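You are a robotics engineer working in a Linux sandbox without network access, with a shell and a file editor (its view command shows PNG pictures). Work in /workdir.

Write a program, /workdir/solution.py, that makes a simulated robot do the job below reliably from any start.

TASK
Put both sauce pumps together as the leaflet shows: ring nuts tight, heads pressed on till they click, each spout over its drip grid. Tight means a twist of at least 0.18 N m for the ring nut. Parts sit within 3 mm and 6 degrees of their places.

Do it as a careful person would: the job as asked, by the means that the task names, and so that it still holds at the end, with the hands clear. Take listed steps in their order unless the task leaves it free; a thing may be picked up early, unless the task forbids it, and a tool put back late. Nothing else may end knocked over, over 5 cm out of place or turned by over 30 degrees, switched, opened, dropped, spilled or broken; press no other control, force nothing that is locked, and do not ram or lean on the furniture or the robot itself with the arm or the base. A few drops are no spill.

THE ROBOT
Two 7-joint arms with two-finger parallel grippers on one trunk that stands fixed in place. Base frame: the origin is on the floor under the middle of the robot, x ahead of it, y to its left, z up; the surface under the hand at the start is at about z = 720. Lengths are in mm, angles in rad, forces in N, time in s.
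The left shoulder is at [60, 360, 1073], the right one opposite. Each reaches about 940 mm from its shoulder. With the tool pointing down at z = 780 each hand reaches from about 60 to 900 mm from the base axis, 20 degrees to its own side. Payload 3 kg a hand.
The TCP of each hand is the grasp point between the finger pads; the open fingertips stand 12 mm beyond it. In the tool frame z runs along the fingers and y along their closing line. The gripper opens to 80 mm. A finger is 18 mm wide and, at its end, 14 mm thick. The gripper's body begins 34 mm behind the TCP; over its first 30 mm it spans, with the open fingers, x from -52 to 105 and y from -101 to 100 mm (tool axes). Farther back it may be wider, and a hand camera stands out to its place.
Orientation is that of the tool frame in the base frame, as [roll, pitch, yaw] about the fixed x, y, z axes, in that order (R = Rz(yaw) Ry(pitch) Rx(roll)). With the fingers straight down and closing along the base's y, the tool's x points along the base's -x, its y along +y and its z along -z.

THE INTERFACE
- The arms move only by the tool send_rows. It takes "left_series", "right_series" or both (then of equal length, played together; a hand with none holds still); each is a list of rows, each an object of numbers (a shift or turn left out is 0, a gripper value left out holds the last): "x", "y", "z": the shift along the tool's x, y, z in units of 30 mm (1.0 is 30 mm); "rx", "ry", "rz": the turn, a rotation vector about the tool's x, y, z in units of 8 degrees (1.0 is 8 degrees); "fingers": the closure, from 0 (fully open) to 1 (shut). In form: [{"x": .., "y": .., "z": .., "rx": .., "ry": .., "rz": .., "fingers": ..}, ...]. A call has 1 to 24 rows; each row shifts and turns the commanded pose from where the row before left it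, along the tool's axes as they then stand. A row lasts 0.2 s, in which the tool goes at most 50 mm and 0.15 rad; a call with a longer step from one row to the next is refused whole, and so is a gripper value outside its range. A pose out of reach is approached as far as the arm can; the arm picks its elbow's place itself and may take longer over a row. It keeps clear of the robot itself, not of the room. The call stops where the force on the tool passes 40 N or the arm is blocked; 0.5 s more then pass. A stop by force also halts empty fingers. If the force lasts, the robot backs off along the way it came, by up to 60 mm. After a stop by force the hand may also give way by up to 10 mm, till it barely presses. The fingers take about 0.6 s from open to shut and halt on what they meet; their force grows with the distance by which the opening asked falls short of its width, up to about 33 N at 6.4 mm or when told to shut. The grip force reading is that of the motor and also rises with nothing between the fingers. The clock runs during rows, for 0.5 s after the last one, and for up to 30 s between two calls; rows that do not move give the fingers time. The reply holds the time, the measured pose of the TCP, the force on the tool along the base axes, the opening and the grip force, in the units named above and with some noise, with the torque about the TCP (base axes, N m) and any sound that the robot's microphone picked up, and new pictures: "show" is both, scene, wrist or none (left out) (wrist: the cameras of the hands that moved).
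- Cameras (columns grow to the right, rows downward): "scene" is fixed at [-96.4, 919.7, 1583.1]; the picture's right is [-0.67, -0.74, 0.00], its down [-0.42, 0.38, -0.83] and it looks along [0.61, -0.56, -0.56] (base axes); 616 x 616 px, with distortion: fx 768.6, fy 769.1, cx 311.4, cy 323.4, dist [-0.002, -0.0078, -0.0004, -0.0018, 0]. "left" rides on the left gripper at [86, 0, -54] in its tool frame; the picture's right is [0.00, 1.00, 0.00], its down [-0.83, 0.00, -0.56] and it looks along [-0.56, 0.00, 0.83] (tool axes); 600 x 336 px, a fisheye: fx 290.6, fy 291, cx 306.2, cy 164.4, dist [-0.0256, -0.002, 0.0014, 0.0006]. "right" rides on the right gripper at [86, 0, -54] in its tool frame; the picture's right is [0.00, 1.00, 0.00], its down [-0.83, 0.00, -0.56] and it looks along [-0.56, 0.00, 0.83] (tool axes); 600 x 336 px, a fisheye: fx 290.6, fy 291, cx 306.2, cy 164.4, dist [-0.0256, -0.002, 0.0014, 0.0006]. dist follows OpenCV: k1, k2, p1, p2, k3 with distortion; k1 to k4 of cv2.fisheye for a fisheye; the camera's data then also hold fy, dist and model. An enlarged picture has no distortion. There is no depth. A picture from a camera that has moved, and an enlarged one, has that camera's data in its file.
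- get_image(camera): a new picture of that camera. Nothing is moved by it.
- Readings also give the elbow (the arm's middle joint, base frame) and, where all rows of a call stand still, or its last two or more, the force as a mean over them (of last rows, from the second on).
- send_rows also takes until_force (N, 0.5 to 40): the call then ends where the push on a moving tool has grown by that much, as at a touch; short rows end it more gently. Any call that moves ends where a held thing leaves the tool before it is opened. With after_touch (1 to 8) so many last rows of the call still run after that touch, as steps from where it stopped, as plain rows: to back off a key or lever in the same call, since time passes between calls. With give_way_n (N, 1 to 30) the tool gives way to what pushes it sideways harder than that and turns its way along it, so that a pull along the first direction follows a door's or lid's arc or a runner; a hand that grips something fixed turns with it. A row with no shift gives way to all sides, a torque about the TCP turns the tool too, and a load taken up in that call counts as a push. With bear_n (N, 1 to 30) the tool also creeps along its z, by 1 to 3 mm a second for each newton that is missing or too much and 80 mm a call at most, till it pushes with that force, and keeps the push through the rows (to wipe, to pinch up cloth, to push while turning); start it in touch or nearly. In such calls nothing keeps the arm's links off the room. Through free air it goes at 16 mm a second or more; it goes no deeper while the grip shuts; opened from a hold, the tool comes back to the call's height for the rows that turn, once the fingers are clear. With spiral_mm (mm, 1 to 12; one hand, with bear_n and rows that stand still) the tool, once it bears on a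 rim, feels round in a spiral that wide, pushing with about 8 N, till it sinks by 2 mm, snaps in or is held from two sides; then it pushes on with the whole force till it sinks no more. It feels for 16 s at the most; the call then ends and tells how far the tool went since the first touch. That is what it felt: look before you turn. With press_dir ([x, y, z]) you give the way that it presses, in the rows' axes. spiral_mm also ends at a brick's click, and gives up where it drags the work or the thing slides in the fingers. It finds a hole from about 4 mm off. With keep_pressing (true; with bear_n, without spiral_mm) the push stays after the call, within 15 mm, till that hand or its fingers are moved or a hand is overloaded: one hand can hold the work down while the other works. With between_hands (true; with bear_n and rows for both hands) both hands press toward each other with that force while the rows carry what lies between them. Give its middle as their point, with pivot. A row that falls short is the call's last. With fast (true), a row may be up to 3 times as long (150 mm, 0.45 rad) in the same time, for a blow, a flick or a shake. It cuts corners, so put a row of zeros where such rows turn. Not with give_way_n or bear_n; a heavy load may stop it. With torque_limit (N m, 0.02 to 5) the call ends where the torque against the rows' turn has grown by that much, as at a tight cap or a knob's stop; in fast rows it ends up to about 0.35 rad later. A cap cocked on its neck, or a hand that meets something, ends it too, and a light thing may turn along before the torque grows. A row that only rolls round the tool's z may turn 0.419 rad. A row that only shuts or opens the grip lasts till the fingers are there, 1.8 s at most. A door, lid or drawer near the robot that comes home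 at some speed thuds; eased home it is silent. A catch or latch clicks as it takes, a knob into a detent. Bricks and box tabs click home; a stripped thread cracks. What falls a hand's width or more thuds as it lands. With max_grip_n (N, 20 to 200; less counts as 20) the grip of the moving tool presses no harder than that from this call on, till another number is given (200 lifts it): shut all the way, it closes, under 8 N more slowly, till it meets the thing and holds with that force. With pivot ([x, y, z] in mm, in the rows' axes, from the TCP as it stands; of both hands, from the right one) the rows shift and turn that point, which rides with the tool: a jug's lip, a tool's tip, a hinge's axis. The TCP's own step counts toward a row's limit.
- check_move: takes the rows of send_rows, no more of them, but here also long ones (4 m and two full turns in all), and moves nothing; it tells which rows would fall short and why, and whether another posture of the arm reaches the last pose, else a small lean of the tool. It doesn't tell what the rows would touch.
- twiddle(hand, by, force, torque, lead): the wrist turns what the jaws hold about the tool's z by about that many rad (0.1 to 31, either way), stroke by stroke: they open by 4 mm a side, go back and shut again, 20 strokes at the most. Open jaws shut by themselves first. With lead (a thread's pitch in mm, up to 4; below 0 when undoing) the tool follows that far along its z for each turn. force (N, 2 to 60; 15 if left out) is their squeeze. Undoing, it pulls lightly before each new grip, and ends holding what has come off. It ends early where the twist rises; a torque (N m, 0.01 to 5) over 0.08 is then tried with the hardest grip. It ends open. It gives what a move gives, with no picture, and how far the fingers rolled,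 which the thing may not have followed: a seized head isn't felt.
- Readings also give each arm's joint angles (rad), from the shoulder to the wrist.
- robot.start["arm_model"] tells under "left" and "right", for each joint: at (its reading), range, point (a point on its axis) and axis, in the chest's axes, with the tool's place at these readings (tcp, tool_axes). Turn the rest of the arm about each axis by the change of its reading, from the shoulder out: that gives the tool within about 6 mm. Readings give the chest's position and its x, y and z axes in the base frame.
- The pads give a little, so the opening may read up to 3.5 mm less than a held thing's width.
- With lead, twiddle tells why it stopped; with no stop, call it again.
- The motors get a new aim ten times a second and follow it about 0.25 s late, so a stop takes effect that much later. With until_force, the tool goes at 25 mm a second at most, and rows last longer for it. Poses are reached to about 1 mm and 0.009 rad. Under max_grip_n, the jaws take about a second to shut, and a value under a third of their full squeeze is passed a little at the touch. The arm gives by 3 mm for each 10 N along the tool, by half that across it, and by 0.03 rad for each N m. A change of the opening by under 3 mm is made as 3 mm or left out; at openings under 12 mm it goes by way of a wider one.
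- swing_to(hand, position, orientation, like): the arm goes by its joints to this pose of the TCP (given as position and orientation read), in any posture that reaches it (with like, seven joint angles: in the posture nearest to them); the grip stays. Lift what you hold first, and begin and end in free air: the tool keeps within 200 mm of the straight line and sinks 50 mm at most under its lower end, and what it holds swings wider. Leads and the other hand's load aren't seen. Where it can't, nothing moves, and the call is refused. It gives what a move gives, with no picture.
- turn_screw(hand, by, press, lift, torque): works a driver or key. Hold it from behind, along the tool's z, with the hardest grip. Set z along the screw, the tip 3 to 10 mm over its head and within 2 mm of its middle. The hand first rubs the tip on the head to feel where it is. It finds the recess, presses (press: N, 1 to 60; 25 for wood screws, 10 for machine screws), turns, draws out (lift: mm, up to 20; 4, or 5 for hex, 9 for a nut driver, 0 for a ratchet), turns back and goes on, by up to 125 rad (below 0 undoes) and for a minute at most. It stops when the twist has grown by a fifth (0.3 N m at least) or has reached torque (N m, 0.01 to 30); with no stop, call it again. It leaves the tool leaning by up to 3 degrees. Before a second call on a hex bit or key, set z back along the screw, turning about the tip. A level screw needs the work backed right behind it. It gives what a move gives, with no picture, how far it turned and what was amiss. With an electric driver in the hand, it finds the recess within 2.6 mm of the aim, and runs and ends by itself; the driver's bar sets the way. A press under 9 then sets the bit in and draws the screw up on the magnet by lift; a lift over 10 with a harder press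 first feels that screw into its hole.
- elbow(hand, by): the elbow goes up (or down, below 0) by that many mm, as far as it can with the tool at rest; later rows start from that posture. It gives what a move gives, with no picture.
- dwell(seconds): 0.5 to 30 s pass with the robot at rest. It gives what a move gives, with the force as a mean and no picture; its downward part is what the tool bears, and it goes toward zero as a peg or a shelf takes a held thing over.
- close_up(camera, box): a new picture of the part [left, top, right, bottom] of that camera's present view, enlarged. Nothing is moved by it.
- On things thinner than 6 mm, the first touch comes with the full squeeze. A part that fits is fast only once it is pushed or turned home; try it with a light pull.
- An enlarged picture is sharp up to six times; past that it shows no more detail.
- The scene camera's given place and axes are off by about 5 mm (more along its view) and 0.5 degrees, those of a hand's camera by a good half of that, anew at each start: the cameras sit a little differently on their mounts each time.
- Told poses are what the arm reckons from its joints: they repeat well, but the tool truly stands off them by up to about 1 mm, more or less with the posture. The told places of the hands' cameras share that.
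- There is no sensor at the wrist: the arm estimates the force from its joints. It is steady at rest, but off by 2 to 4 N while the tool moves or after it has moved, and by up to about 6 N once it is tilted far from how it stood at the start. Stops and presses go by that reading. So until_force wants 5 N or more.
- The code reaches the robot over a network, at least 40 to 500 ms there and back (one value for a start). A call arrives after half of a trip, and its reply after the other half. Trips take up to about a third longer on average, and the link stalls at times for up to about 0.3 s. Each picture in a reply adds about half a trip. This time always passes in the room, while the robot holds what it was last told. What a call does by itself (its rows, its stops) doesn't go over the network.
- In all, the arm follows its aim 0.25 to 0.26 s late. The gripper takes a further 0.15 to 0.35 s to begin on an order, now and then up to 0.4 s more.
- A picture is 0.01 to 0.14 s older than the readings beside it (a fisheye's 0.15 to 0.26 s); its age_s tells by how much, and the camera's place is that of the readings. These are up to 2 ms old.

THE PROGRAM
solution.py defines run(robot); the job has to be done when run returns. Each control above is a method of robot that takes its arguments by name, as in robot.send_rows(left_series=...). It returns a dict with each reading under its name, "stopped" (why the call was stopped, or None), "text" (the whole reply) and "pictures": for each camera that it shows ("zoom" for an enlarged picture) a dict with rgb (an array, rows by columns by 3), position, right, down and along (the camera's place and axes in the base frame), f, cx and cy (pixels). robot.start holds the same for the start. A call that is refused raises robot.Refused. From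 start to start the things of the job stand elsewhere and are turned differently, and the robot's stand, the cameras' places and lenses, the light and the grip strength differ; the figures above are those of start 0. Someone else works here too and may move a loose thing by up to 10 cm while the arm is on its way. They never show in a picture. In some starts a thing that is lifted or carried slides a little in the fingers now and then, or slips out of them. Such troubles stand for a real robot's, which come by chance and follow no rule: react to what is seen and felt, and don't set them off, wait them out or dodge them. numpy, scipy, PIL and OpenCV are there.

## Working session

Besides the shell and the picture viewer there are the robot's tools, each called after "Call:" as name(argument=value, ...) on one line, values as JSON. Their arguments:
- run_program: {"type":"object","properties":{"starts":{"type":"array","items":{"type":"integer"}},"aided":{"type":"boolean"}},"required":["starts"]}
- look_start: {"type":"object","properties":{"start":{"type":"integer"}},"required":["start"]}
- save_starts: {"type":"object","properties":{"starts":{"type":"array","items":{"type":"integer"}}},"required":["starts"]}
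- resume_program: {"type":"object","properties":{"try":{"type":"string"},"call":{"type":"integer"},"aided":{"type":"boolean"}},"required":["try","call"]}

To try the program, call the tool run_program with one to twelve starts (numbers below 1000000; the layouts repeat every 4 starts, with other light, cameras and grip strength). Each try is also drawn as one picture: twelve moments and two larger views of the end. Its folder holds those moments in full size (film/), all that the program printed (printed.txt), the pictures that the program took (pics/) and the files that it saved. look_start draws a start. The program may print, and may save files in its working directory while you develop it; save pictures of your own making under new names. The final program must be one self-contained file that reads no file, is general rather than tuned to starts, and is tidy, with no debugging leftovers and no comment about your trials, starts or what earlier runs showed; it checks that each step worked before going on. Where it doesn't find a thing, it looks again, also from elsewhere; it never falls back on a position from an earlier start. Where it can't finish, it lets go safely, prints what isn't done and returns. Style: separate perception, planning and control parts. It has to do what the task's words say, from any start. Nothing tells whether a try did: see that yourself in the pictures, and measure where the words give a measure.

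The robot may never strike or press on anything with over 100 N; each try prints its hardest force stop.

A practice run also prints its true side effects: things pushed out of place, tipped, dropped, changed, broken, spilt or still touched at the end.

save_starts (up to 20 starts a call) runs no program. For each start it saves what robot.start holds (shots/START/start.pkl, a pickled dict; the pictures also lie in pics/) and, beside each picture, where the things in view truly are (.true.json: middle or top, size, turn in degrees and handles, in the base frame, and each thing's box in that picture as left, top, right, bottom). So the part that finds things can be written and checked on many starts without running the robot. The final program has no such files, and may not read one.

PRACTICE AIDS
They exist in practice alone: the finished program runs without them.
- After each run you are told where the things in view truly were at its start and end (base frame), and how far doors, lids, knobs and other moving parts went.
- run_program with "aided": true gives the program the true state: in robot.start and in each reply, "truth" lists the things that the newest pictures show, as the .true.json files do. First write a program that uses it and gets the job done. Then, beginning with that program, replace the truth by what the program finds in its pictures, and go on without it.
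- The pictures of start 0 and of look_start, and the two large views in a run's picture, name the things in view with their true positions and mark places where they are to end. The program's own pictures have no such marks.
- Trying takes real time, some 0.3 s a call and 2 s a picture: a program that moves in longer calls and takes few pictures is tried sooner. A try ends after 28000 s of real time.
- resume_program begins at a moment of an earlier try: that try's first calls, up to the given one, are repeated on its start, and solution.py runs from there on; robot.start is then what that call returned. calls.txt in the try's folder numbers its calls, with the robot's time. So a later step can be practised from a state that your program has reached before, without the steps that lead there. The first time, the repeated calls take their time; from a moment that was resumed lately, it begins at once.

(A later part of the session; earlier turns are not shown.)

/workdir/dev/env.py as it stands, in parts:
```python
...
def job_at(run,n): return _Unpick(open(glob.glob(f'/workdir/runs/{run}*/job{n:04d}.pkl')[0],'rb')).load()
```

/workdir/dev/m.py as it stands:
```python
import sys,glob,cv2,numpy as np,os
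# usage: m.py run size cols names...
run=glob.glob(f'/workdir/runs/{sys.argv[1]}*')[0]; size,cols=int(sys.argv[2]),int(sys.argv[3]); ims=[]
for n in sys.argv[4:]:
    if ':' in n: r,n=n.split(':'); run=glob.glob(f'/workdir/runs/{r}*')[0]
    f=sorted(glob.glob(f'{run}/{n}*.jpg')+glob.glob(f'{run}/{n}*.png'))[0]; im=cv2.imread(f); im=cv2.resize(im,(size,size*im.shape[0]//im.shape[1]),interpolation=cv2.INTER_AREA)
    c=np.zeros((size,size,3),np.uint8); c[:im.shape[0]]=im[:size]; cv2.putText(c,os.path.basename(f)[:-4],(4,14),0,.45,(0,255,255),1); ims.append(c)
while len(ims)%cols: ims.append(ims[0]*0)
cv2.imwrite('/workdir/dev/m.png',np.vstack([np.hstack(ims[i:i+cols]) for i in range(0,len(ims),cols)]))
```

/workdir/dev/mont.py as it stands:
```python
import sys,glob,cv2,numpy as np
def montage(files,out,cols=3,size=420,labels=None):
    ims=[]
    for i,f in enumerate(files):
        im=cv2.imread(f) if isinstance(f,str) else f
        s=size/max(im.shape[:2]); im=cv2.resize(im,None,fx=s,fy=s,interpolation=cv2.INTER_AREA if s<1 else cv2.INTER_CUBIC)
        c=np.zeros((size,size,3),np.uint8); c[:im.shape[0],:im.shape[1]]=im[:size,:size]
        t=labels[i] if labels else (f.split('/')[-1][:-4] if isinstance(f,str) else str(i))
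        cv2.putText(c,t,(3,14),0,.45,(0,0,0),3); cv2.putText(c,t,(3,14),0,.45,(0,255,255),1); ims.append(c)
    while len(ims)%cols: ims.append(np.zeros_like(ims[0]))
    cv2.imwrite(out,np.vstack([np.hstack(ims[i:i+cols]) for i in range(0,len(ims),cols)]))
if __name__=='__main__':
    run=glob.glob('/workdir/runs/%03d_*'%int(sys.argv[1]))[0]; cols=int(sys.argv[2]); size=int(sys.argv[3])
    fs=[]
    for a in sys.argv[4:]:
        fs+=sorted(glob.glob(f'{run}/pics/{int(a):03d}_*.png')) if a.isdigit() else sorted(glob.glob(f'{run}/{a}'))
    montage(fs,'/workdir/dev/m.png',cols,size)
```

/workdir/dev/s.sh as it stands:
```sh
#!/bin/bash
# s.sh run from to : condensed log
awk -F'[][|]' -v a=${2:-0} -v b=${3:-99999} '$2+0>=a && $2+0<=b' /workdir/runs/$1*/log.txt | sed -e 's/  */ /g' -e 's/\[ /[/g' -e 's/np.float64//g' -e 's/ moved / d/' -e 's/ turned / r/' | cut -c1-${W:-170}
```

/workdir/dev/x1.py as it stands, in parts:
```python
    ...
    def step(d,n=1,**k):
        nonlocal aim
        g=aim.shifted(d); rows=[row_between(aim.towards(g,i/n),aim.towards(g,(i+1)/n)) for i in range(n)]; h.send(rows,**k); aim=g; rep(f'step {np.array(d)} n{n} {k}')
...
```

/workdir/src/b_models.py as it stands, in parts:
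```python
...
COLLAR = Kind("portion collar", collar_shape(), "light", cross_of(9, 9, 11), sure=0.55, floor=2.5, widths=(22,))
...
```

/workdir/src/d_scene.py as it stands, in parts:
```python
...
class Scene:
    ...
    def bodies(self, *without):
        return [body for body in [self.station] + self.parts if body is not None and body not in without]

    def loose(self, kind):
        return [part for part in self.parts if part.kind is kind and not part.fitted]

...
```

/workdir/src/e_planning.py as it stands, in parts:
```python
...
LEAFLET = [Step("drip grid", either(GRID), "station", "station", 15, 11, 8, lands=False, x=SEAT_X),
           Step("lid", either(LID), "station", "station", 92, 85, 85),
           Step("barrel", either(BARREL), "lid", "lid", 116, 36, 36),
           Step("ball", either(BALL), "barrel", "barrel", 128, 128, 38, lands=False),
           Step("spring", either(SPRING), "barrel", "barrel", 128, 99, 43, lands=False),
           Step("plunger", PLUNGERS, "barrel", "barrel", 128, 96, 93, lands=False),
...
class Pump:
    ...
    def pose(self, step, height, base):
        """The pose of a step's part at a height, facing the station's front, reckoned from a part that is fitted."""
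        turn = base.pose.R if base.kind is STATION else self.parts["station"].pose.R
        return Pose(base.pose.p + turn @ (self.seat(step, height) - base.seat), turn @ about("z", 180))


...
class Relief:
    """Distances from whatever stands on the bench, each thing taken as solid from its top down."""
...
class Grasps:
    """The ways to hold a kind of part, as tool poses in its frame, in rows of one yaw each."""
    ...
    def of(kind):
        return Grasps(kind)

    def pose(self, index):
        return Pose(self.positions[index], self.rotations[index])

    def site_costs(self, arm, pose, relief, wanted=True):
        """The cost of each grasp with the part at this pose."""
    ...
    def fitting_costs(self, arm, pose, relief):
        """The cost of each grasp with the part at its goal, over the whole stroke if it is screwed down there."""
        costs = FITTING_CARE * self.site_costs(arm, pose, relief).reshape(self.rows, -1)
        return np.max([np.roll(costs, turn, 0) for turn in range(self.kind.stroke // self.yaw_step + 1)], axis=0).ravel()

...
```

```bash
cd /workdir && W=220 dev/s.sh 019_start2 752 947 | grep -v "in hand" | grep -v "^.*swing" | tail -115 | cut -c1-175
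```

```text
[817|1133] send_ l 1 [779.2 5.9 760.2] F [1.1 -0.4 0.4] M [-0.04 0.09 -0.2 ] w 31.6 
[818|1135] send_ l 5 {'until_force': 7.0} [779.3 5.6 739.8] F [0.5 0.7 -0.2] M [-0.18 0.16 -0.02] w 31.6 
[819|1136] send_ l 1 {'max_grip_n': 200, 'fingers': 1.0} [779.3 5.6 739.9] F [0.5 0.7 -0.3] M [-0.19 0.16 -0.02] w 20.9 
[820|1137] send_ l 2 [778.3 5.6 770.1] F [1.8 0.6 -1.8] M [-0.21 0.26 -0.11] w 20.9 
[821|1139] send_ l 7 [777.1 5.8 977.8] F [-0.5 1.9 -0.7] M [-0.29 0.05 -0.17] w 20.9 
[824|1142] * guide yellow plunger 0.75 at [833.9 124.3 816.4] d[0.9 -1.3 0.1] r[-0. 0. 0.] lean 0.0 o0824_4
[825|1143] send_ l 2 [834.1 123.6 948.8] F [1.5 -0.8 0.2] M [-0.23 0.24 0. ] w 20.9 
[827|1144] * guide yellow plunger 0.85 at [833.7 124.4 817. ] d[-0.1 0.1 0.6] r[0. 0. -0.] lean 0.0 o0827_6
[828|1145] send_ l 1 [834.2 124.3 919.3] F [0.2 -0.6 -1.6] M [-0.19 -0.02 -0.12] w 20.9 
[831|1147] * guide yellow plunger 0.88 at [833.6 124.4 817.1] d[-0.2 0. 0. ] r[0. 0. 0.] lean 0.0 o0831_8
[832|1148] send_ l 1 [834.2 124.1 914.2] F [-1.4 -1. -1. ] M [-0.17 -0.18 -0.12] w 20.9 
[833|1151] send_ l 10 {'until_force': 7.0} [834.4 124. 905.8] F [-0.4 0.2 -1.5] M [-0.21 -0.19 -0.13] w 20.9 
[834|1154] send_ l 10 {'until_force': 7.0} [834.2 123.8 877.9] F [0.8 0.3 -2.4] M [-0.17 0.21 -0.17] w 20.9 
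[835|1157] send_ l 11 {'until_force': 7.0} [834.4 123.7 871.9] F [0.3 0.1 -2.7] M [-0.06 0.08 -0.23] w 20.9 STOP:stopped in row 11 (left hand): the force on the tool changed b
[835|1157] * lowered collar True short -0.7 [0.3 0.1 -2.7]
[836|1158] send_ l 1 {'fingers': (0.6)} [834.4 123.7 871.9] F [0.3 0.1 -2.9] M [-0.06 0.08 -0.23] w 31.8 
[837|1159] send_ l 2 [834.3 123.5 905.5] F [2.3 0.8 -2.1] M [-0.27 0.18 -0.12] w 31.8 
[838|1161] send_ l 3 [787.2 116.8 963.5] F [-0.3 1.1 -1.8] M [-0.09 0. -0.12] w 31.8 
[841|1163] * datum ring nut 0.76 at [833.7 124.4 829.4] d[0.7 -1.2 -0.4] r[-0. -0. -0.] lean 0.0 o0841_9
[841|1163] * review portion collar 0.92 at [833.9 124. 855.4] d[0.2 -0.4 0. ] r[0.1 -0.4 -0. ] lean 0.4 o0841_0
[841|1163] * offset [0.1 -0.4 0. ] across 0.4 along 0.0 angle 0.4
[841|1163] ==== checkpoint 16 call 841 real 1475 cpu 71
[841|1163] route red head left cost 2.8 tilt -20 yaw -10->-144 to [862. 238. 888.]
[842|1165] send_ l 1 [787. 117. 973.7] F [-0.1 0.2 -1.3] M [-0.14 -0.06 -0.15] w 31.8 
[844|1169] send_ l 4 [576.3 -62.1 875.4] F [0.6 0.7 -0.2] M [-0.08 0.01 -0.03] w 31.8 
[847|1171] * confirm red head 0.85 at [602.7 -36.3 722.4] d[1.1 0.5 -0.1] r[0. -0. 0.3] lean 0.0 o0847_1
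[848|1173] send_ l 1 {'fingers': (0.4)} [576.4 -61.9 875.3] F [0.6 0.6 -0.2] M [-0.07 0. -0.03] w 47.7 
[849|1174] send_ l 4 [603.2 -36.5 783.2] F [2.1 0.3 0.5] M [-0.02 0.39 -0.09] w 47.7 
[852|1176] * confirm red head 0.83 at [603.3 -36.5 722.6] d[0.5 -0.1 0.2] r[0. -0. 0.3] lean 0.0 o0852_2
[853|1177] send_ l 1 [602.9 -36.2 773.2] F [2.8 -0.1 1.1] M [0.06 0.35 0.05] w 47.7 
[854|1179] send_ l 8 {'until_force': 7.0} [603.4 -36.5 742. ] F [3.2 0. 1.2] M [0. 0.51 -0.13] w 47.7 
[855|1181] send_ l 1 {'max_grip_n': 200, 'fingers': 1.0} [603.3 -36.7 742.2] F [3.3 0.2 1.2] M [-0.03 0.5 -0.13] w 37.1 
[856|1182] send_ l 2 [602.8 -36.6 772.6] F [1.7 -1.1 -0.3] M [0.07 0.3 -0.05] w 37.1 
[857|1184] send_ l 7 [601.5 -35.7 979.3] F [2.4 -0.3 0.7] M [-0.12 0.3 -0.02] w 37.1 
[861|1191] * guide red plunger 0.65 at [862.2 236.9 816.3] d[-0.1 -0.9 -0.8] r[-0. -0. -0.] lean 0.1 o0861_4
[862|1192] send_ l 2 [861.7 236. 952.8] F [-1. 0.6 -0.4] M [-0.16 -0.15 -0.13] w 37.1 
[865|1194] * guide red plunger 0.68 at [862.5 236.9 816.4] d[0.3 -0. 0.1] r[0. 0. 0.] lean 0.1 o0865_6
[866|1196] send_ l 1 [861.7 236.7 923. ] F [0.5 1.6 -0.5] M [-0.3 0.2 -0.14] w 37.1 
[869|1197] * guide red plunger 0.00 at [862.5 236.9 816.3] d[0. 0. -0.1] r[-0. -0. 0.] lean 0.1 o0869_8
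[870|1199] send_ l 1 [860.9 236.2 917.3] F [-0.2 1.1 1. ] M [-0.22 0.19 -0.23] w 37.1 
[871|1202] send_ l 16 {'until_force': 7.0} [861.8 236.3 909.3] F [-0.1 1.1 1.4] M [-0.29 0.14 -0.24] w 37.1 STOP:stopped in row 14 (left hand): the force on the tool changed b
[871|1202] * lowered head True short 2.7 [-0.1 1.1 1.4]
[872|1204] send_ l 5 {'bear_n': 12, 'press_dir': [-0.34852783777316104, 0.0014927910776624947, 0.9372972409390544]} [862.2 235.8 907. ] F [-1.7 1.5 9.5] M [-0.26 0.37 -0.15] w
[873|1206] send_ l 5 {'bear_n': 18, 'press_dir': [-0.35320995380568315, -0.0014899970099905568, 0.9355428950302052]} [862.1 235.6 905.8] F [-2.4 2.2 16.7] M [-0.24 0.39 -0.16]
[874|1207] send_ l 5 {'bear_n': 24, 'press_dir': [-0.35694929447691137, -0.005224203372513711, 0.9341091525467236]} [862.1 235.5 901.1] F [-4.1 2.5 21.9] M [-0.18 0.37 -0.2 ] 
[874|1207] * clicked True -7.8685001497059375
[875|1208] send_ l 3 {'bear_n': 3, 'press_dir': [-0.35788323960775636, -0.005222204477398407, 0.933751741839475]} [861.8 236. 901.2] F [-0.1 0.4 3.9] M [-0.28 0.19 -0.2 ] w 37
[876|1210] send_ l 1 {'fingers': (0.4)} [861.5 236.3 898.8] F [-0.9 0. 0.3] M [-0.11 0. -0.1 ] w 48.2 
[877|1210] send_ l 2 [861. 236.4 942.5] F [0.5 0.4 -0.7] M [-0.14 0.17 -0.33] w 48.2 
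[878|1212] send_ l 2 [841.4 258.3 988.4] F [0.8 -0.3 -0.5] M [-0.15 0.21 -0.04] w 48.2 
[881|1214] * datum ring nut 0.61 at [862.9 236.7 829.4] d[0.7 0.2 -0.4] r[-0. 0. 0.] lean 0.0 o0881_9
[881|1214] * review red head 0.83 at [862.9 236.8 882.3] d[-0.1 0.1 1.9] r[-0.4 -0.3 6. ] lean 0.5 o0881_0
[881|1214] * offset [-0.2 0.3 1.9] across 1.0 along -1.7 angle 6.0
[882|1217] send_ l 5 [773.2 184.1 936.9] F [2.1 1.1 1.3] M [-0.25 0.24 -0.07] w 48.2 
[885|1220] * datum ring nut 0.52 at [862.7 236.3 829.5] d[0.5 -0.1 -0.2] r[0. -0. -0.] lean 0.0 o0885_1
[885|1220] * review red head 0.84 at [864.6 236.7 879.1] d[1.8 0.4 -1.4] r[-1.2 -2.4 4.5] lean 2.6 o0885_2
[885|1220] * offset [0.7 0.9 -1.5] across 0.6 along 1.8 angle 5.2
[886|1221] send_ l 2 [773.6 182.8 990.3] F [1.2 0.3 -1.5] M [-0.01 0.07 -0.25] w 48.2 
[890|1225] * datum ring nut 0.70 at [863.5 236.7 829.1] d[1.3 0.2 -0.7] r[-0. -0. -0.] lean 0.0 o0890_3
[890|1225] * review red head 0.68 at [865.8 233.7 879.3] d[2.2 -2.9 -0.8] r[0.1 -0.5 5.5] lean 0.5 o0890_4
[890|1225] * offset [2. -3. -0.8] across 1.7 along 3.2 angle 5.6
[890|1225] * SETBACK the red head is not seen at its place
[892|1229] send_ l 1 [862.6 236.6 959.3] F [2.7 -0.9 -1.6] M [-0.17 0.3 -0.11] w 48.2 
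[893|1230] send_ l 1 [862.8 236.5 944.1] F [0.3 -1.1 0.3] M [-0.04 0.17 -0.18] w 48.2 
[894|1233] send_ l 13 {'until_force': 7.0} [863. 236. 906.7] F [1.1 0.9 -0.9] M [-0.08 0.11 -0.12] w 48.2 
[895|1235] send_ l 1 {'max_grip_n': 200, 'fingers': 1.0} [862.8 236.5 906.9] F [0.1 0. -0.4] M [0.01 -0.04 -0.17] w 37.0 
[896|1236] send_ l 1 [863. 236.4 906.7] F [-0.1 0.9 -0.2] M [-0.03 0.19 -0.23] w 37.0 
[897|1238] send_ l 5 {'bear_n': 12, 'press_dir': [-0.34195826345027663, -0.005255473859513499, 0.9397004448506892]} [863.5 236.4 906.6] F [-2. 1. 11.9] M [-0.07 0.31 -0.21] w 
[898|1239] send_ l 5 {'bear_n': 18, 'press_dir': [-0.34759036523578435, -0.006181533712161291, 0.9376261123903384]} [863.7 236.7 906.7] F [-2.3 1.1 18.7] M [-0.05 0.28 -0.2 ] 
[899|1241] send_ l 5 {'bear_n': 24, 'press_dir': [-0.35040173632736454, -0.009920888524450597, 0.9365469551227283]} [864. 236.4 906.3] F [-3.5 1.5 23.4] M [-0.08 0.24 -0.2 ] w
[900|1242] send_ l 5 {'bear_n': 30, 'press_dir': [-0.35320995380568315, -0.012716135037441817, 0.9354576572150645]} [864.4 236.4 905.3] F [-6.1 2.5 28.9] M [-0.03 0.27 -0.2 ] 
[901|1244] send_ l 5 {'bear_n': 30, 'press_dir': [-0.3550803343017292, -0.012706507786167318, 0.9347494321218134]} [864.8 236.7 904.2] F [-5.2 2.8 29.4] M [-0.12 0.24 -0.14] w
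[902|1249] send_ l 20 [865. 236.5 899.4] F [-7. 5.4 36.1] M [-0.06 0.38 -0.16] w 37.5 
[902|1249] * clicked False -9.568500149705983
[903|1250] send_ l 3 {'bear_n': 3, 'press_dir': [-0.3588168268553916, -0.01362041611297847, 0.9333086140341452]} [864.1 236.6 899.6] F [0.8 1.5 7.9] M [-0.21 0.06 -0.16] w 37.
[904|1252] send_ l 1 {'fingers': (0.4)} [863.7 236.5 899.6] F [0.2 1. 0. ] M [-0.21 0.12 -0.15] w 48.4 
[905|1253] send_ l 2 [862.7 237.1 939.1] F [0.8 0.2 -0.7] M [-0.2 0.18 -0.2 ] w 48.4 
[906|1254] send_ l 2 [843. 255.3 989.6] F [1.2 -0.5 -0.1] M [-0.22 0.2 -0.06] w 48.4 
[909|1256] * datum ring nut 0.57 at [863. 236.5 829.4] d[0.8 0. -0.4] r[-0. 0. 0.] lean 0.0 o0909_5
[909|1256] * review red head 0.77 at [862.2 236. 880.8] d[-0.9 -0.4 0.4] r[2. -0.1 0.2] lean 2.0 o0909_6
[909|1256] * offset [-0.9 -1.3 0.4] across 1.6 along 0.4 angle 2.0
[909|1256] ==== checkpoint 17 call 909 real 1743 cpu 76
[909|1256] route yellow head left cost 1.2 tilt 15 yaw -54->6 to [834. 124. 888.]
[911|1261] send_ l 3 [618.7 499.5 905.6] F [1.7 0.7 -0.5] M [-0.28 0.21 -0.08] w 48.4 
[913|1262] * confirm yellow head 0.88 at [645.2 443.6 722.7] d[-0.5 -0.2 -0.3] r[-0. -0. 0.1] lean 0.0 o0913_7
[914|1264] send_ l 5 [645.6 443.5 783.5] F [2. -0.2 -0.1] M [-0.23 0.34 0.02] w 48.4 
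[917|1266] * confirm yellow head 0.87 at [646. 443.3 722.3] d[0.8 -0.3 -0.4] r[0. -0. -0.5] lean 0.0 o0917_8
[918|1267] send_ l 1 [645.7 442.8 772.2] F [1.4 0.3 -1.3] M [-0.26 0.16 -0.1 ] w 48.4 
[919|1269] send_ l 8 {'until_force': 7.0} [645.7 443.4 741.1] F [1.1 -0.2 -2.2] M [-0.28 0.09 -0.03] w 48.4 
[920|1271] send_ l 1 {'max_grip_n': 200, 'fingers': 1.0} [645.7 443.4 741. ] F [1.2 -0.3 -2.2] M [-0.27 0.1 -0.02] w 36.8 
[921|1272] send_ l 1 [645.6 443.5 771.3] F [0. -0.5 -4. ] M [-0.36 -0.1 -0.08] w 36.8 
[922|1274] send_ l 8 [644.8 444.3 991. ] F [1.7 -0.7 -2.8] M [-0.17 0.1 -0.22] w 36.8 
[924|1279] send_ l 1 [833.4 123.9 983.9] F [1.2 0.8 -1.2] M [-0.31 0.19 -0.22] w 36.8 
[927|1280] * guide yellow plunger 0.70 at [834.3 124.4 816.4] d[0.7 -0.1 -0.7] r[-0. 0. 0.] lean 0.1 o0927_0
[928|1282] send_ l 2 [834.1 124.3 949.9] F [2.2 -0.3 -1.5] M [-0.16 0.32 -0.09] w 36.8 
[930|1283] * guide yellow plunger 0.65 at [834.6 124.4 816.6] d[0.3 -0. 0.2] r[0. 0. 0.] lean 0.1 o0930_2
[931|1284] send_ l 1 [831.8 123.6 920.9] F [0. 0.8 -0.7] M [-0.27 0. -0.17] w 36.8 
[933|1285] * guide yellow plunger 0.59 at [834.7 124.1 816.4] d[0. -0.3 -0.1] r[0. 0. 0.] lean 0.1 o0933_4
[934|1286] send_ l 1 [832. 124. 915.7] F [0.7 1. -0.5] M [-0.23 0.11 -0.13] w 36.8 
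[935|1290] send_ l 16 {'until_force': 7.0} [832.9 123.7 908. ] F [-0.1 1.4 0. ] M [-0.24 0.14 -0.01] w 36.8 STOP:stopped in row 15 (left hand): the force on the tool changed b
[935|1290] * lowered head True short 2.5 [-0.1 1.4 0. ]
[936|1292] send_ l 5 {'bear_n': 12, 'press_dir': [0.25708055189215506, -0.013135399713462345, 0.9663007042909534]} [833.3 123.8 905.6] F [-0.6 1.5 9.8] M [-0.26 0.16 -0.07] w 
[937|1293] send_ l 5 {'bear_n': 18, 'press_dir': [0.2638389280461357, -0.010217130403390076, 0.9645126387423786]} [833.9 123.5 904.4] F [-2.5 2.6 16.5] M [-0.25 0.13 -0.02] w 
[938|1295] send_ l 5 {'bear_n': 24, 'press_dir': [0.2676950740588613, -0.008278951502791985, 0.9634681137882225]} [833.9 123.3 899.9] F [-3.7 3.6 22.5] M [-0.18 0.24 -0.1 ] w 
[938|1295] * clicked True -8.402627940401885
[939|1296] send_ l 3 {'bear_n': 3, 'press_dir': [0.26865844373383974, -0.010203029237225615, 0.9631814672245803]} [833.2 123.4 900.2] F [1.3 1.7 4.1] M [-0.23 0.1 -0.1 ] w 36.
[940|1298] send_ l 1 {'fingers': (0.4)} [833.1 123.4 900.2] F [0.5 1.5 -1.2] M [-0.21 0.14 -0.09] w 47.7 
[941|1299] send_ l 2 [832.1 123.7 941.6] F [0.9 1. -0.9] M [-0.32 0.09 -0.26] w 47.7 
[942|1301] send_ l 4 [747.2 133.2 977. ] F [1.5 -0.1 -1. ] M [-0.17 0.27 -0.14] w 47.7 
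[945|1303] * datum ring nut 0.75 at [834.4 124.5 829. ] d[1.5 -1.1 -0.8] r[0. -0. -0.] lean 0.0 o0945_5
[945|1303] * review yellow head 0.71 at [836. 124.3 880.4] d[1.5 -0.2 0.4] r[-0.7 -0. 0.3] lean 0.7 o0945_6
[945|1303] * offset [1.5 0.2 0.4] across 1.3 along 0.9 angle 0.8
[945|1303] ==== checkpoint 18 call 945 real 1862 cpu 79
[946|1304] send_ l 1 [747.3 133.5 985.1] F [1.2 0.3 -1.4] M [-0.21 0.21 -0.19] w 47.7 
[947|1307] END real 1864 cpu 79
```

```bash
cd /workdir && W=150 dev/s.sh 019_start2 746 762 | cut -c1-140; echo; W=150 dev/s.sh 019_start0 799 806 | cut -c1-140; W=150 dev/s.sh 019_start0 915 928 | cut -c1-140
```

```text
[746|1041] send_ l 1 [833.2 125.6 862.3] F [0.7 0. -1.7] M [-0.01 0.13 -0.14] w 62.0 
[747|1043] send_ l 1 {'max_grip_n': 20, 'fingers': 1.0} [834. 125.1 862.7] F [1.4 -0.1 -2.1] M [-0.04 0.2 -0.09] w 51.2 
[748|1048] send_ l 14 {'torque_limit': 0.6} [833.4 123.7 862.6] F [-2. -3.3 -0.8] M [-0.18 0.13 0.29] w 50.5 
[748|1048] * stroke 11 [-2. -3.3 -0.8] [-0.18 0.13 0.29] None
[749|1048] send_ l 1 [832.9 124.2 862.6] F [0.9 -2.3 -1. ] M [-0.31 0.29 0.24] w 51.0 
[750|1049] send_ l 1 [833.1 124.1 862.7] F [-2.1 -0.8 -1. ] M [-0.28 0.36 0.21] w 51.1 
[751|1050] send_ l 1 [833.1 124. 862.8] F [-0.1 -1.3 -1.5] M [-0.15 0.26 0.31] w 51.2 
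[752|1051] send_ l 1 [833.1 123.9 863. ] F [-0.9 -0.6 -1. ] M [-0.12 0.21 0.14] w 51.2 
[752|1051] * torques [0.24 0.21 0.31 0.14]
[753|1053] send_ l 1 {'fingers': (0.22)} [833.3 124.6 862.5] F [0.7 -0.5 -1.3] M [-0.16 0.14 -0.15] w 62.2 
[754|1056] send_ l 15 [834.2 126.3 862.2] F [1.4 0.8 -1.7] M [-0.17 0.14 -0.18] w 62.2 
[755|1058] send_ l 1 {'max_grip_n': 20, 'fingers': 1.0} [834.2 125.6 862.6] F [2.9 -1.5 -1.8] M [-0.14 0.12 -0.19] w 51.2 
[756|1059] send_ l 14 {'torque_limit': 0.6} [834. 124.8 862.3] F [0.4 0.5 -1.3] M [-0.13 0.07 -0.17] w 50.7 STOP:stopped in row 3 (left hand
[756|1059] * stroke 12 [0.4 0.5 -1.3] [-0.13 0.07 -0.17] stopped in row 3 (left hand): the torque grew by the amount asked; the commanded po
[757|1060] send_ l 1 [834.2 124. 862.2] F [0.6 -0.1 -1.9] M [-0.08 0.11 0.28] w 50.5 
[758|1061] send_ l 1 [834.4 124. 862.1] F [1.7 -0.6 -2.3] M [-0.19 0.11 0.23] w 50.8 
[759|1062] send_ l 1 [834.6 123.9 862.1] F [1.5 -1.3 -1.3] M [-0.21 0.08 0.37] w 51.0 
[760|1063] send_ l 1 [834. 123.9 862.1] F [1.1 0.2 -0.7] M [-0.29 0. 0.18] w 51.1 
[760|1063] * torques [0.28 0.23 0.37 0.18]
[761|1064] send_ l 1 {'fingers': (0.22)} [833.9 123.8 862. ] F [0.4 1.3 -0.6] M [-0.4 -0.03 -0.19] w 62.2 
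[762|1065] send_ l 2 [833.8 124.1 898.2] F [0.4 0.5 -0.5] M [-0.16 0.04 -0.11] w 62.2 

[799|968] send_ l 1 {'max_grip_n': 20, 'fingers': 1.0} [790.7 244.8 862.6] F [0.3 1.2 0.6] M [-0.1 0.1 0. ] w 50.9 
[800|970] send_ l 14 {'torque_limit': 0.6} [790.8 244.5 863. ] F [-1. 0.8 1.1] M [-0.14 -0.17 -0.04] w 49.9 STOP:stopped in row 4 (left hand
[800|970] * stroke 11 [-1. 0.8 1.1] [-0.14 -0.17 -0.04] stopped in row 4 (left hand): the torque grew by the amount asked; the commanded pos
[801|970] send_ l 1 [790.9 244.9 863.1] F [-0.7 0.7 0.6] M [-0.09 0.06 0.45] w 49.7 
[802|971] send_ l 1 [790.6 245.3 863.1] F [0.1 0.3 0.6] M [-0.12 0.24 0.68] w 49.7 
[803|972] send_ l 1 [789.8 245.7 863.3] F [-2.3 2.9 2. ] M [-0.12 0.15 0.75] w 49.9 
[804|973] send_ l 1 [789.5 246.2 863.4] F [-4.1 3.9 2.6] M [-0.05 0.15 0.77] w 50.2 
[804|973] * torques [0.45 0.68 0.75 0.77]
[805|974] send_ l 1 {'fingers': (0.22)} [789.5 246.1 863.3] F [0.9 0.4 -0.1] M [-0.03 0.12 0.01] w 62.2 
[806|975] send_ l 2 [790.2 245.2 899.1] F [-0.9 2.5 0.3] M [-0.24 -0.05 0.06] w 62.2 
[915|1149] send_ l 1 {'max_grip_n': 20, 'fingers': 1.0} [796.8 128.9 864.9] F [-1.2 0.2 -1.8] M [0.01 -0.09 0.11] w 50.4 
[916|1152] send_ l 14 {'torque_limit': 0.6} [796.6 130.4 864.7] F [-2.8 0.3 0.9] M [0.14 -0.17 0.11] w 50.2 STOP:stopped in row 9 (left hand
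[916|1152] * stroke 12 [-2.8 0.3 0.9] [0.14 -0.17 0.11] stopped in row 9 (left hand): the torque grew by the amount asked; the commanded pos
[917|1153] send_ l 1 [796.9 131.2 864.7] F [-2.8 -0.4 0.1] M [0.06 0.1 0.45] w 49.9 
[918|1154] send_ l 1 [796.6 131.9 864.7] F [-3.2 1.5 -1.9] M [0.11 -0.16 0.76] w 50.4 
[919|1154] send_ l 1 [796.8 132.6 864.9] F [-8.3 4.2 -1.4] M [0.13 -0.35 0.78] w 50.4 
[920|1155] send_ l 1 [796.7 133.6 864.7] F [-9.1 6.9 1.8] M [0.16 -0.32 0.87] w 50.6 
[920|1155] * torques [0.45 0.76 0.78 0.87]
[921|1157] send_ l 1 {'fingers': (0.22)} [796.6 133.5 864.7] F [-2.3 -0.2 -0.7] M [0.05 -0.25 0.12] w 61.7 
[922|1158] send_ l 2 [797. 132.2 900.8] F [-0.6 0.5 1.4] M [0.03 -0.1 0.13] w 61.7 
[923|1159] send_ l 2 [784.6 162.3 936.2] F [-1.8 0.2 -2.6] M [-0.07 -0.17 0.06] w 61.7 
[926|1161] * datum lid 0.93 at [799.1 129. 809.6] d[2.2 1.2 0.4] r[0. -0. -0.4] lean 0.1 o0926_9
[926|1161] * review ring nut 0.80 at [799.2 127. 829.1] d[0.1 -2. -2. ] r[-0.4 -0.2 -0. ] lean 0.4 o0926_0
[926|1161] * offset [0.1 -1.8 -2. ] across 0.6 along 2.6 angle 0.5
[926|1161] ==== checkpoint 14 call 926 real 1634 cpu 75
[926|1161] route portion collar right cost inf tilt -50 yaw -0->-177 to [790. 245. 858.]
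[926|1161] * SETBACK there is no way to bring the portion collar to its place
[926|1161] route portion collar right cost inf tilt -50 yaw -0->-177 to [790. 245. 858.]
[926|1161] * SETBACK there is no way to bring the portion collar to its place
[926|1161] route portion collar right cost inf tilt -50 yaw -0->-177 to [790. 245. 858.]
[926|1161] * SETBACK there is no way to bring the portion collar to its place
[926|1161] route portion collar right cost inf tilt -50 yaw -0->-177 to [790. 245. 858.]
[926|1161] * SETBACK there is no way to bring the portion collar to its place
[926|1161] route portion collar right cost inf tilt -50 yaw -0->-177 to [790. 245. 858.]
[926|1161] * SETBACK there is no way to bring the portion collar to its place
[926|1161] route portion collar right cost inf tilt -50 yaw -0->-177 to [790. 245. 858.]
[926|1161] * SETBACK there is no way to bring the portion collar to its place
[926|1161] route portion collar right cost inf tilt -50 yaw -0->-177 to [790. 245. 858.]
[926|1161] * SETBACK there is no way to bring the portion collar to its place
[926|1161] route portion collar right cost inf tilt -50 yaw -0->-177 to [790. 245. 858.]
[926|1161] * SETBACK there is no way to bring the portion collar to its place
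[927|1191] send_ l 2 [785.4 161.2 973.1] F [-1.1 0.8 0.1] M [-0.04 -0.09 -0.02] w 61.7 
[928|1194] swing l 0 [430.1 450.1 1060.5] F [-1.2 1. 0.1] M [-0.09 -0.19 0.05] w 61.7 [-0.2 -0.5 -0. 2.6 -0. 1. -0.2]
[928|1194] END real 1682 cpu 105
```

```bash
cd /workdir && W=150 dev/s.sh 019_start2 841 945 | grep -E "in hand|confirm"; python3 dev/m.py 019_start2 400 3 o0852 o0861_3 o0869_7 o0881_0 o0885_2 o0909_6
```

```text
[847|1171] * confirm red head 0.85 at [602.7 -36.3 722.4] d[1.1 0.5 -0.1] r[0. -0. 0.3] lean 0.0 o0847_1
[852|1176] * confirm red head 0.83 at [603.3 -36.5 722.6] d[0.5 -0.1 0.2] r[0. -0. 0.3] lean 0.0 o0852_2
[861|1191] * in hand red head 0.75 at [863.4 238.2 965.1] d[0.7 0.4 -0.3] r[-0.2 0.2 0. ] lean 0.3 o0861_3
[865|1194] * in hand red head 0.70 at [862.7 236.4 932.3] d[0.2 -0.1 -0.2] r[-0.2 0.1 -0. ] lean 0.4 o0865_5
[869|1197] * in hand red head 0.70 at [862.8 237.2 902.8] d[0.1 -0. 0.4] r[0. -0. -0.] lean 0.0 o0869_7
[913|1262] * confirm yellow head 0.88 at [645.2 443.6 722.7] d[-0.5 -0.2 -0.3] r[-0. -0. 0.1] lean 0.0 o0913_7
[917|1266] * confirm yellow head 0.87 at [646. 443.3 722.3] d[0.8 -0.3 -0.4] r[0. -0. -0.5] lean 0.0 o0917_8
[927|1280] * in hand yellow head 0.58 at [833.8 124.2 965.7] d[0.1 0.2 0.8] r[-0.1 -0.2 0.5] lean 0.2 o0927_9
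[930|1283] * in hand yellow head 0.62 at [837. 124.9 931.4] d[2.6 0.3 -0.4] r[-0.3 -0.3 -0. ] lean 0.6 o0930_1
[933|1285] * in hand yellow head 0.57 at [834.1 123.8 902.5] d[-0.4 -0.4 -0.3] r[-0.1 0.6 0.2] lean 0.8 o0933_3
```

View /workdir/dev/m.png

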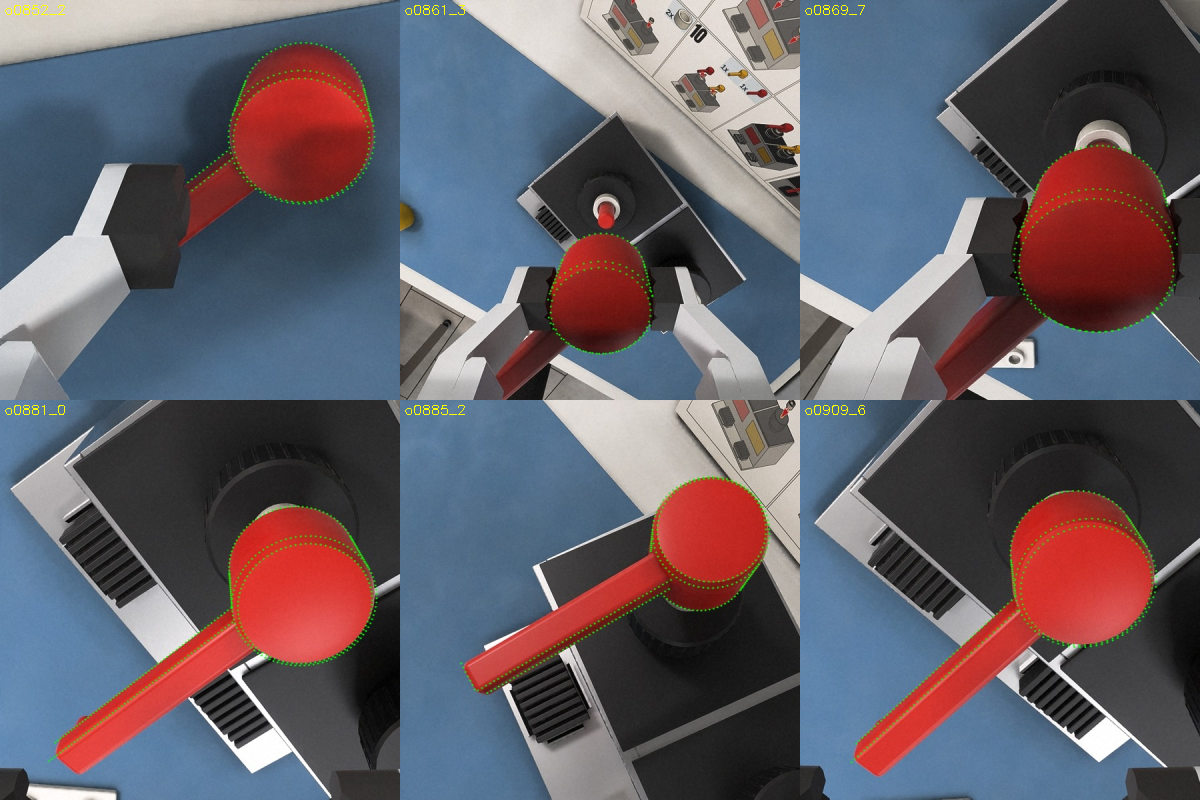

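```bash
cd /workdir/dev && cat > t15.py <<'E'
from env import *
job=job_at('019_start0',926); sc=job.bench.scene; hands=job.bench.hands
print(sc.height)
for b in sc.bodies(): print(b.kind.name,b.pose.p.round(1),b.seat)
pump=job.pumps[0]; step=LEAFLET[7]; guide=pump.parts['plunger']; goal=pump.pose(step,step.stop,guide)
for part in sc.loose(COLLAR):
    g=Grasps.of(COLLAR); rel=Relief(sc,part,guide)
    for h in hands:
        print(h.side, g.site_costs(h.arm,part.pose,rel).min(), g.fitting_costs(h.arm,goal,rel).min())
E
python3 t15.py
```

```text
725.5043175837952
station [766.6 182.5 725.5] [0. 0. 0.]
lid [790.8 244.4 810.8] [29. 58. 85.]
lid [796.9 127.8 809.2] [ 29. -58.  85.]
barrel [791.2 244.4 760. ] [29. 58. 36.]
barrel [796.3 128.6 761.7] [ 29. -58.  36.]
ring nut [796.9 128.9 832. ] [ 29.  -58.  106.5]
ring nut [790.3 244.9 832. ] [ 29.   58.  106.5]
drip grid [705.9 237.6 733.6] [-58.  58.   8.]
drip grid [711.4 121.8 733.6] [-58. -58.   8.]
red head [618.  -63.9 723.1] None
yellow head [652.2 466.3 722.8] None
red plunger [790.3 244.9 818.5] [29. 58. 93.]
yellow plunger [796.9 128.9 818.5] [ 29. -58.  93.]
ball [797.6 128.2 761.7] [ 29. -58.  38.]
ball [791.4 244.6 761.7] [29. 58. 38.]
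portion collar [714.7  33.6 722.6] None
portion collar [754.9  16.4 722.7] None
spring [798.2 128.3 766.4] [ 29. -58.  43.]
spring [791.2 244.8 766.8] [29. 58. 43.]
right inf inf
left inf 0.11329443028247853
right inf inf
left inf 0.11329443028247853
```

```bash
cd /workdir && grep -n -B12 -A8 REFUSED runs/019_start0/log.txt | sed -e 's/  */ /g' | cut -c1-190; grep -n "swing_to" runs/019_start0/calls.txt | awk -F: '$1>440 && $1<520' | cut -c1-330 | head -8
```

```text
371-[416|483] route spring left cost 1.4 tilt 25 yaw -40->-27 to [798. 128. 823.]
372-[417|484] send_ l 1 [825.4 238.3 931.5] F [-2.4 -0.1 -1. ] M [ 0.06 -0.3 0.03] w 34.1 
373-[418|486] swing l 0 [734. -31.6 931.5] F [0.2 1.2 0.8] M [-0.06 0.18 -0.02] w 34.1 [ 0.1 0.8 0.6 1.5 -0.5 0.7 0.1]
374-[419|486] send_ l 1 [733.9 -32.6 910.7] F [1.3 2.2 1.7] M [-0.1 0.28 -0.07] w 34.1 
375-[422|488] * confirm spring 0.81 at [776. -67. 722.8] moved [ 0.2 0.5 -0.1] turned [ 0. -0. -0.] lean 0.0 o0422_8
376-[423|490] send_ l 4 [776.1 -66.8 806.9] F [0.4 1.5 0.8] M [-0.11 0.16 -0.01] w 34.1 
377-[425|491] * confirm spring 0.87 at [776.4 -67.6 722.4] moved [ 0.4 -0.5 -0.4] turned [0. 0. 0.] lean 0.0 o0425_9
378-[426|492] send_ l 1 [777. -67.3 797.7] F [1.5 0.5 1.7] M [-0.04 0.34 -0.06] w 34.1 
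379-[427|494] send_ l 8 {'until_force': 7.0} [776.2 -67.3 768.7] F [-1.9 0.9 0.8] M [-0.11 -0.05 0.03] w 34.1 
380-[428|495] send_ l 1 {'max_grip_n': 200, 'fingers': 1.0} [776.2 -67.2 768.5] F [-2.1 1.1 0.8] M [-0.12 -0.08 0.04] w 23.5 
381-[429|496] send_ l 1 [776.6 -67.3 798.7] F [-0.2 2. 0.7] M [-0.13 -0.03 -0.1 ] w 23.5 
382-[430|498] send_ l 6 [776.9 -67. 963. ] F [-1.6 2.1 0.4] M [-0.14 0.02 -0.18] w 23.5 
383:[430|498] REFUSED swing_to it found no way there; nothing moved
384-[430|498] * SETBACK the left arm refused a move: it found no way there; nothing moved
385-[431|500] send_ l 6 [776.2 -67.1 793.7] F [-0.6 1.2 2.6] M [ 0.11 0.11 -0.07] w 23.5 
386-[433|500] * in hand spring 0.65 at [776.6 -67.3 747.5] moved [ 0.4 -0.1 -0.1] turned [-0.2 -0.2 0. ] lean 0.1 o0433_0
387-[434|502] send_ l 1 [776.1 -67. 774.1] F [-1.1 -0.6 -0.3] M [ 0.05 -0.01 -0.06] w 23.5 
388-[435|504] send_ l 10 {'until_force': 7.0} [776.2 -67.6 768.8] F [-1.1 -0.3 -0.8] M [ 0.05 -0.06 -0.04] w 23.5 STOP:stopped in row 10 (left hand): the force on the tool changed by as much
389-[436|506] send_ l 1 {'fingers': np.float64(0.57)} [776.2 -67.6 768.8] F [-1.2 -0.2 -1. ] M [ 0.03 -0.07 -0.04] w 34.6 
390-[437|506] send_ l 2 [775.8 -66.6 811.3] F [-1.3 0.5 0.6] M [-0.04 -0.01 0.02] w 34.6 
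391-[440|508] * confirm spring 0.89 at [776.8 -67.9 722.2] moved [ 0.4 -0.3 -0.2] turned [-0. 0. 0.] lean 0.0 o0440_1
454:454 524.9 s swing_to
472:472 557.6 s swing_to
500:500 586.3 s swing_to
```

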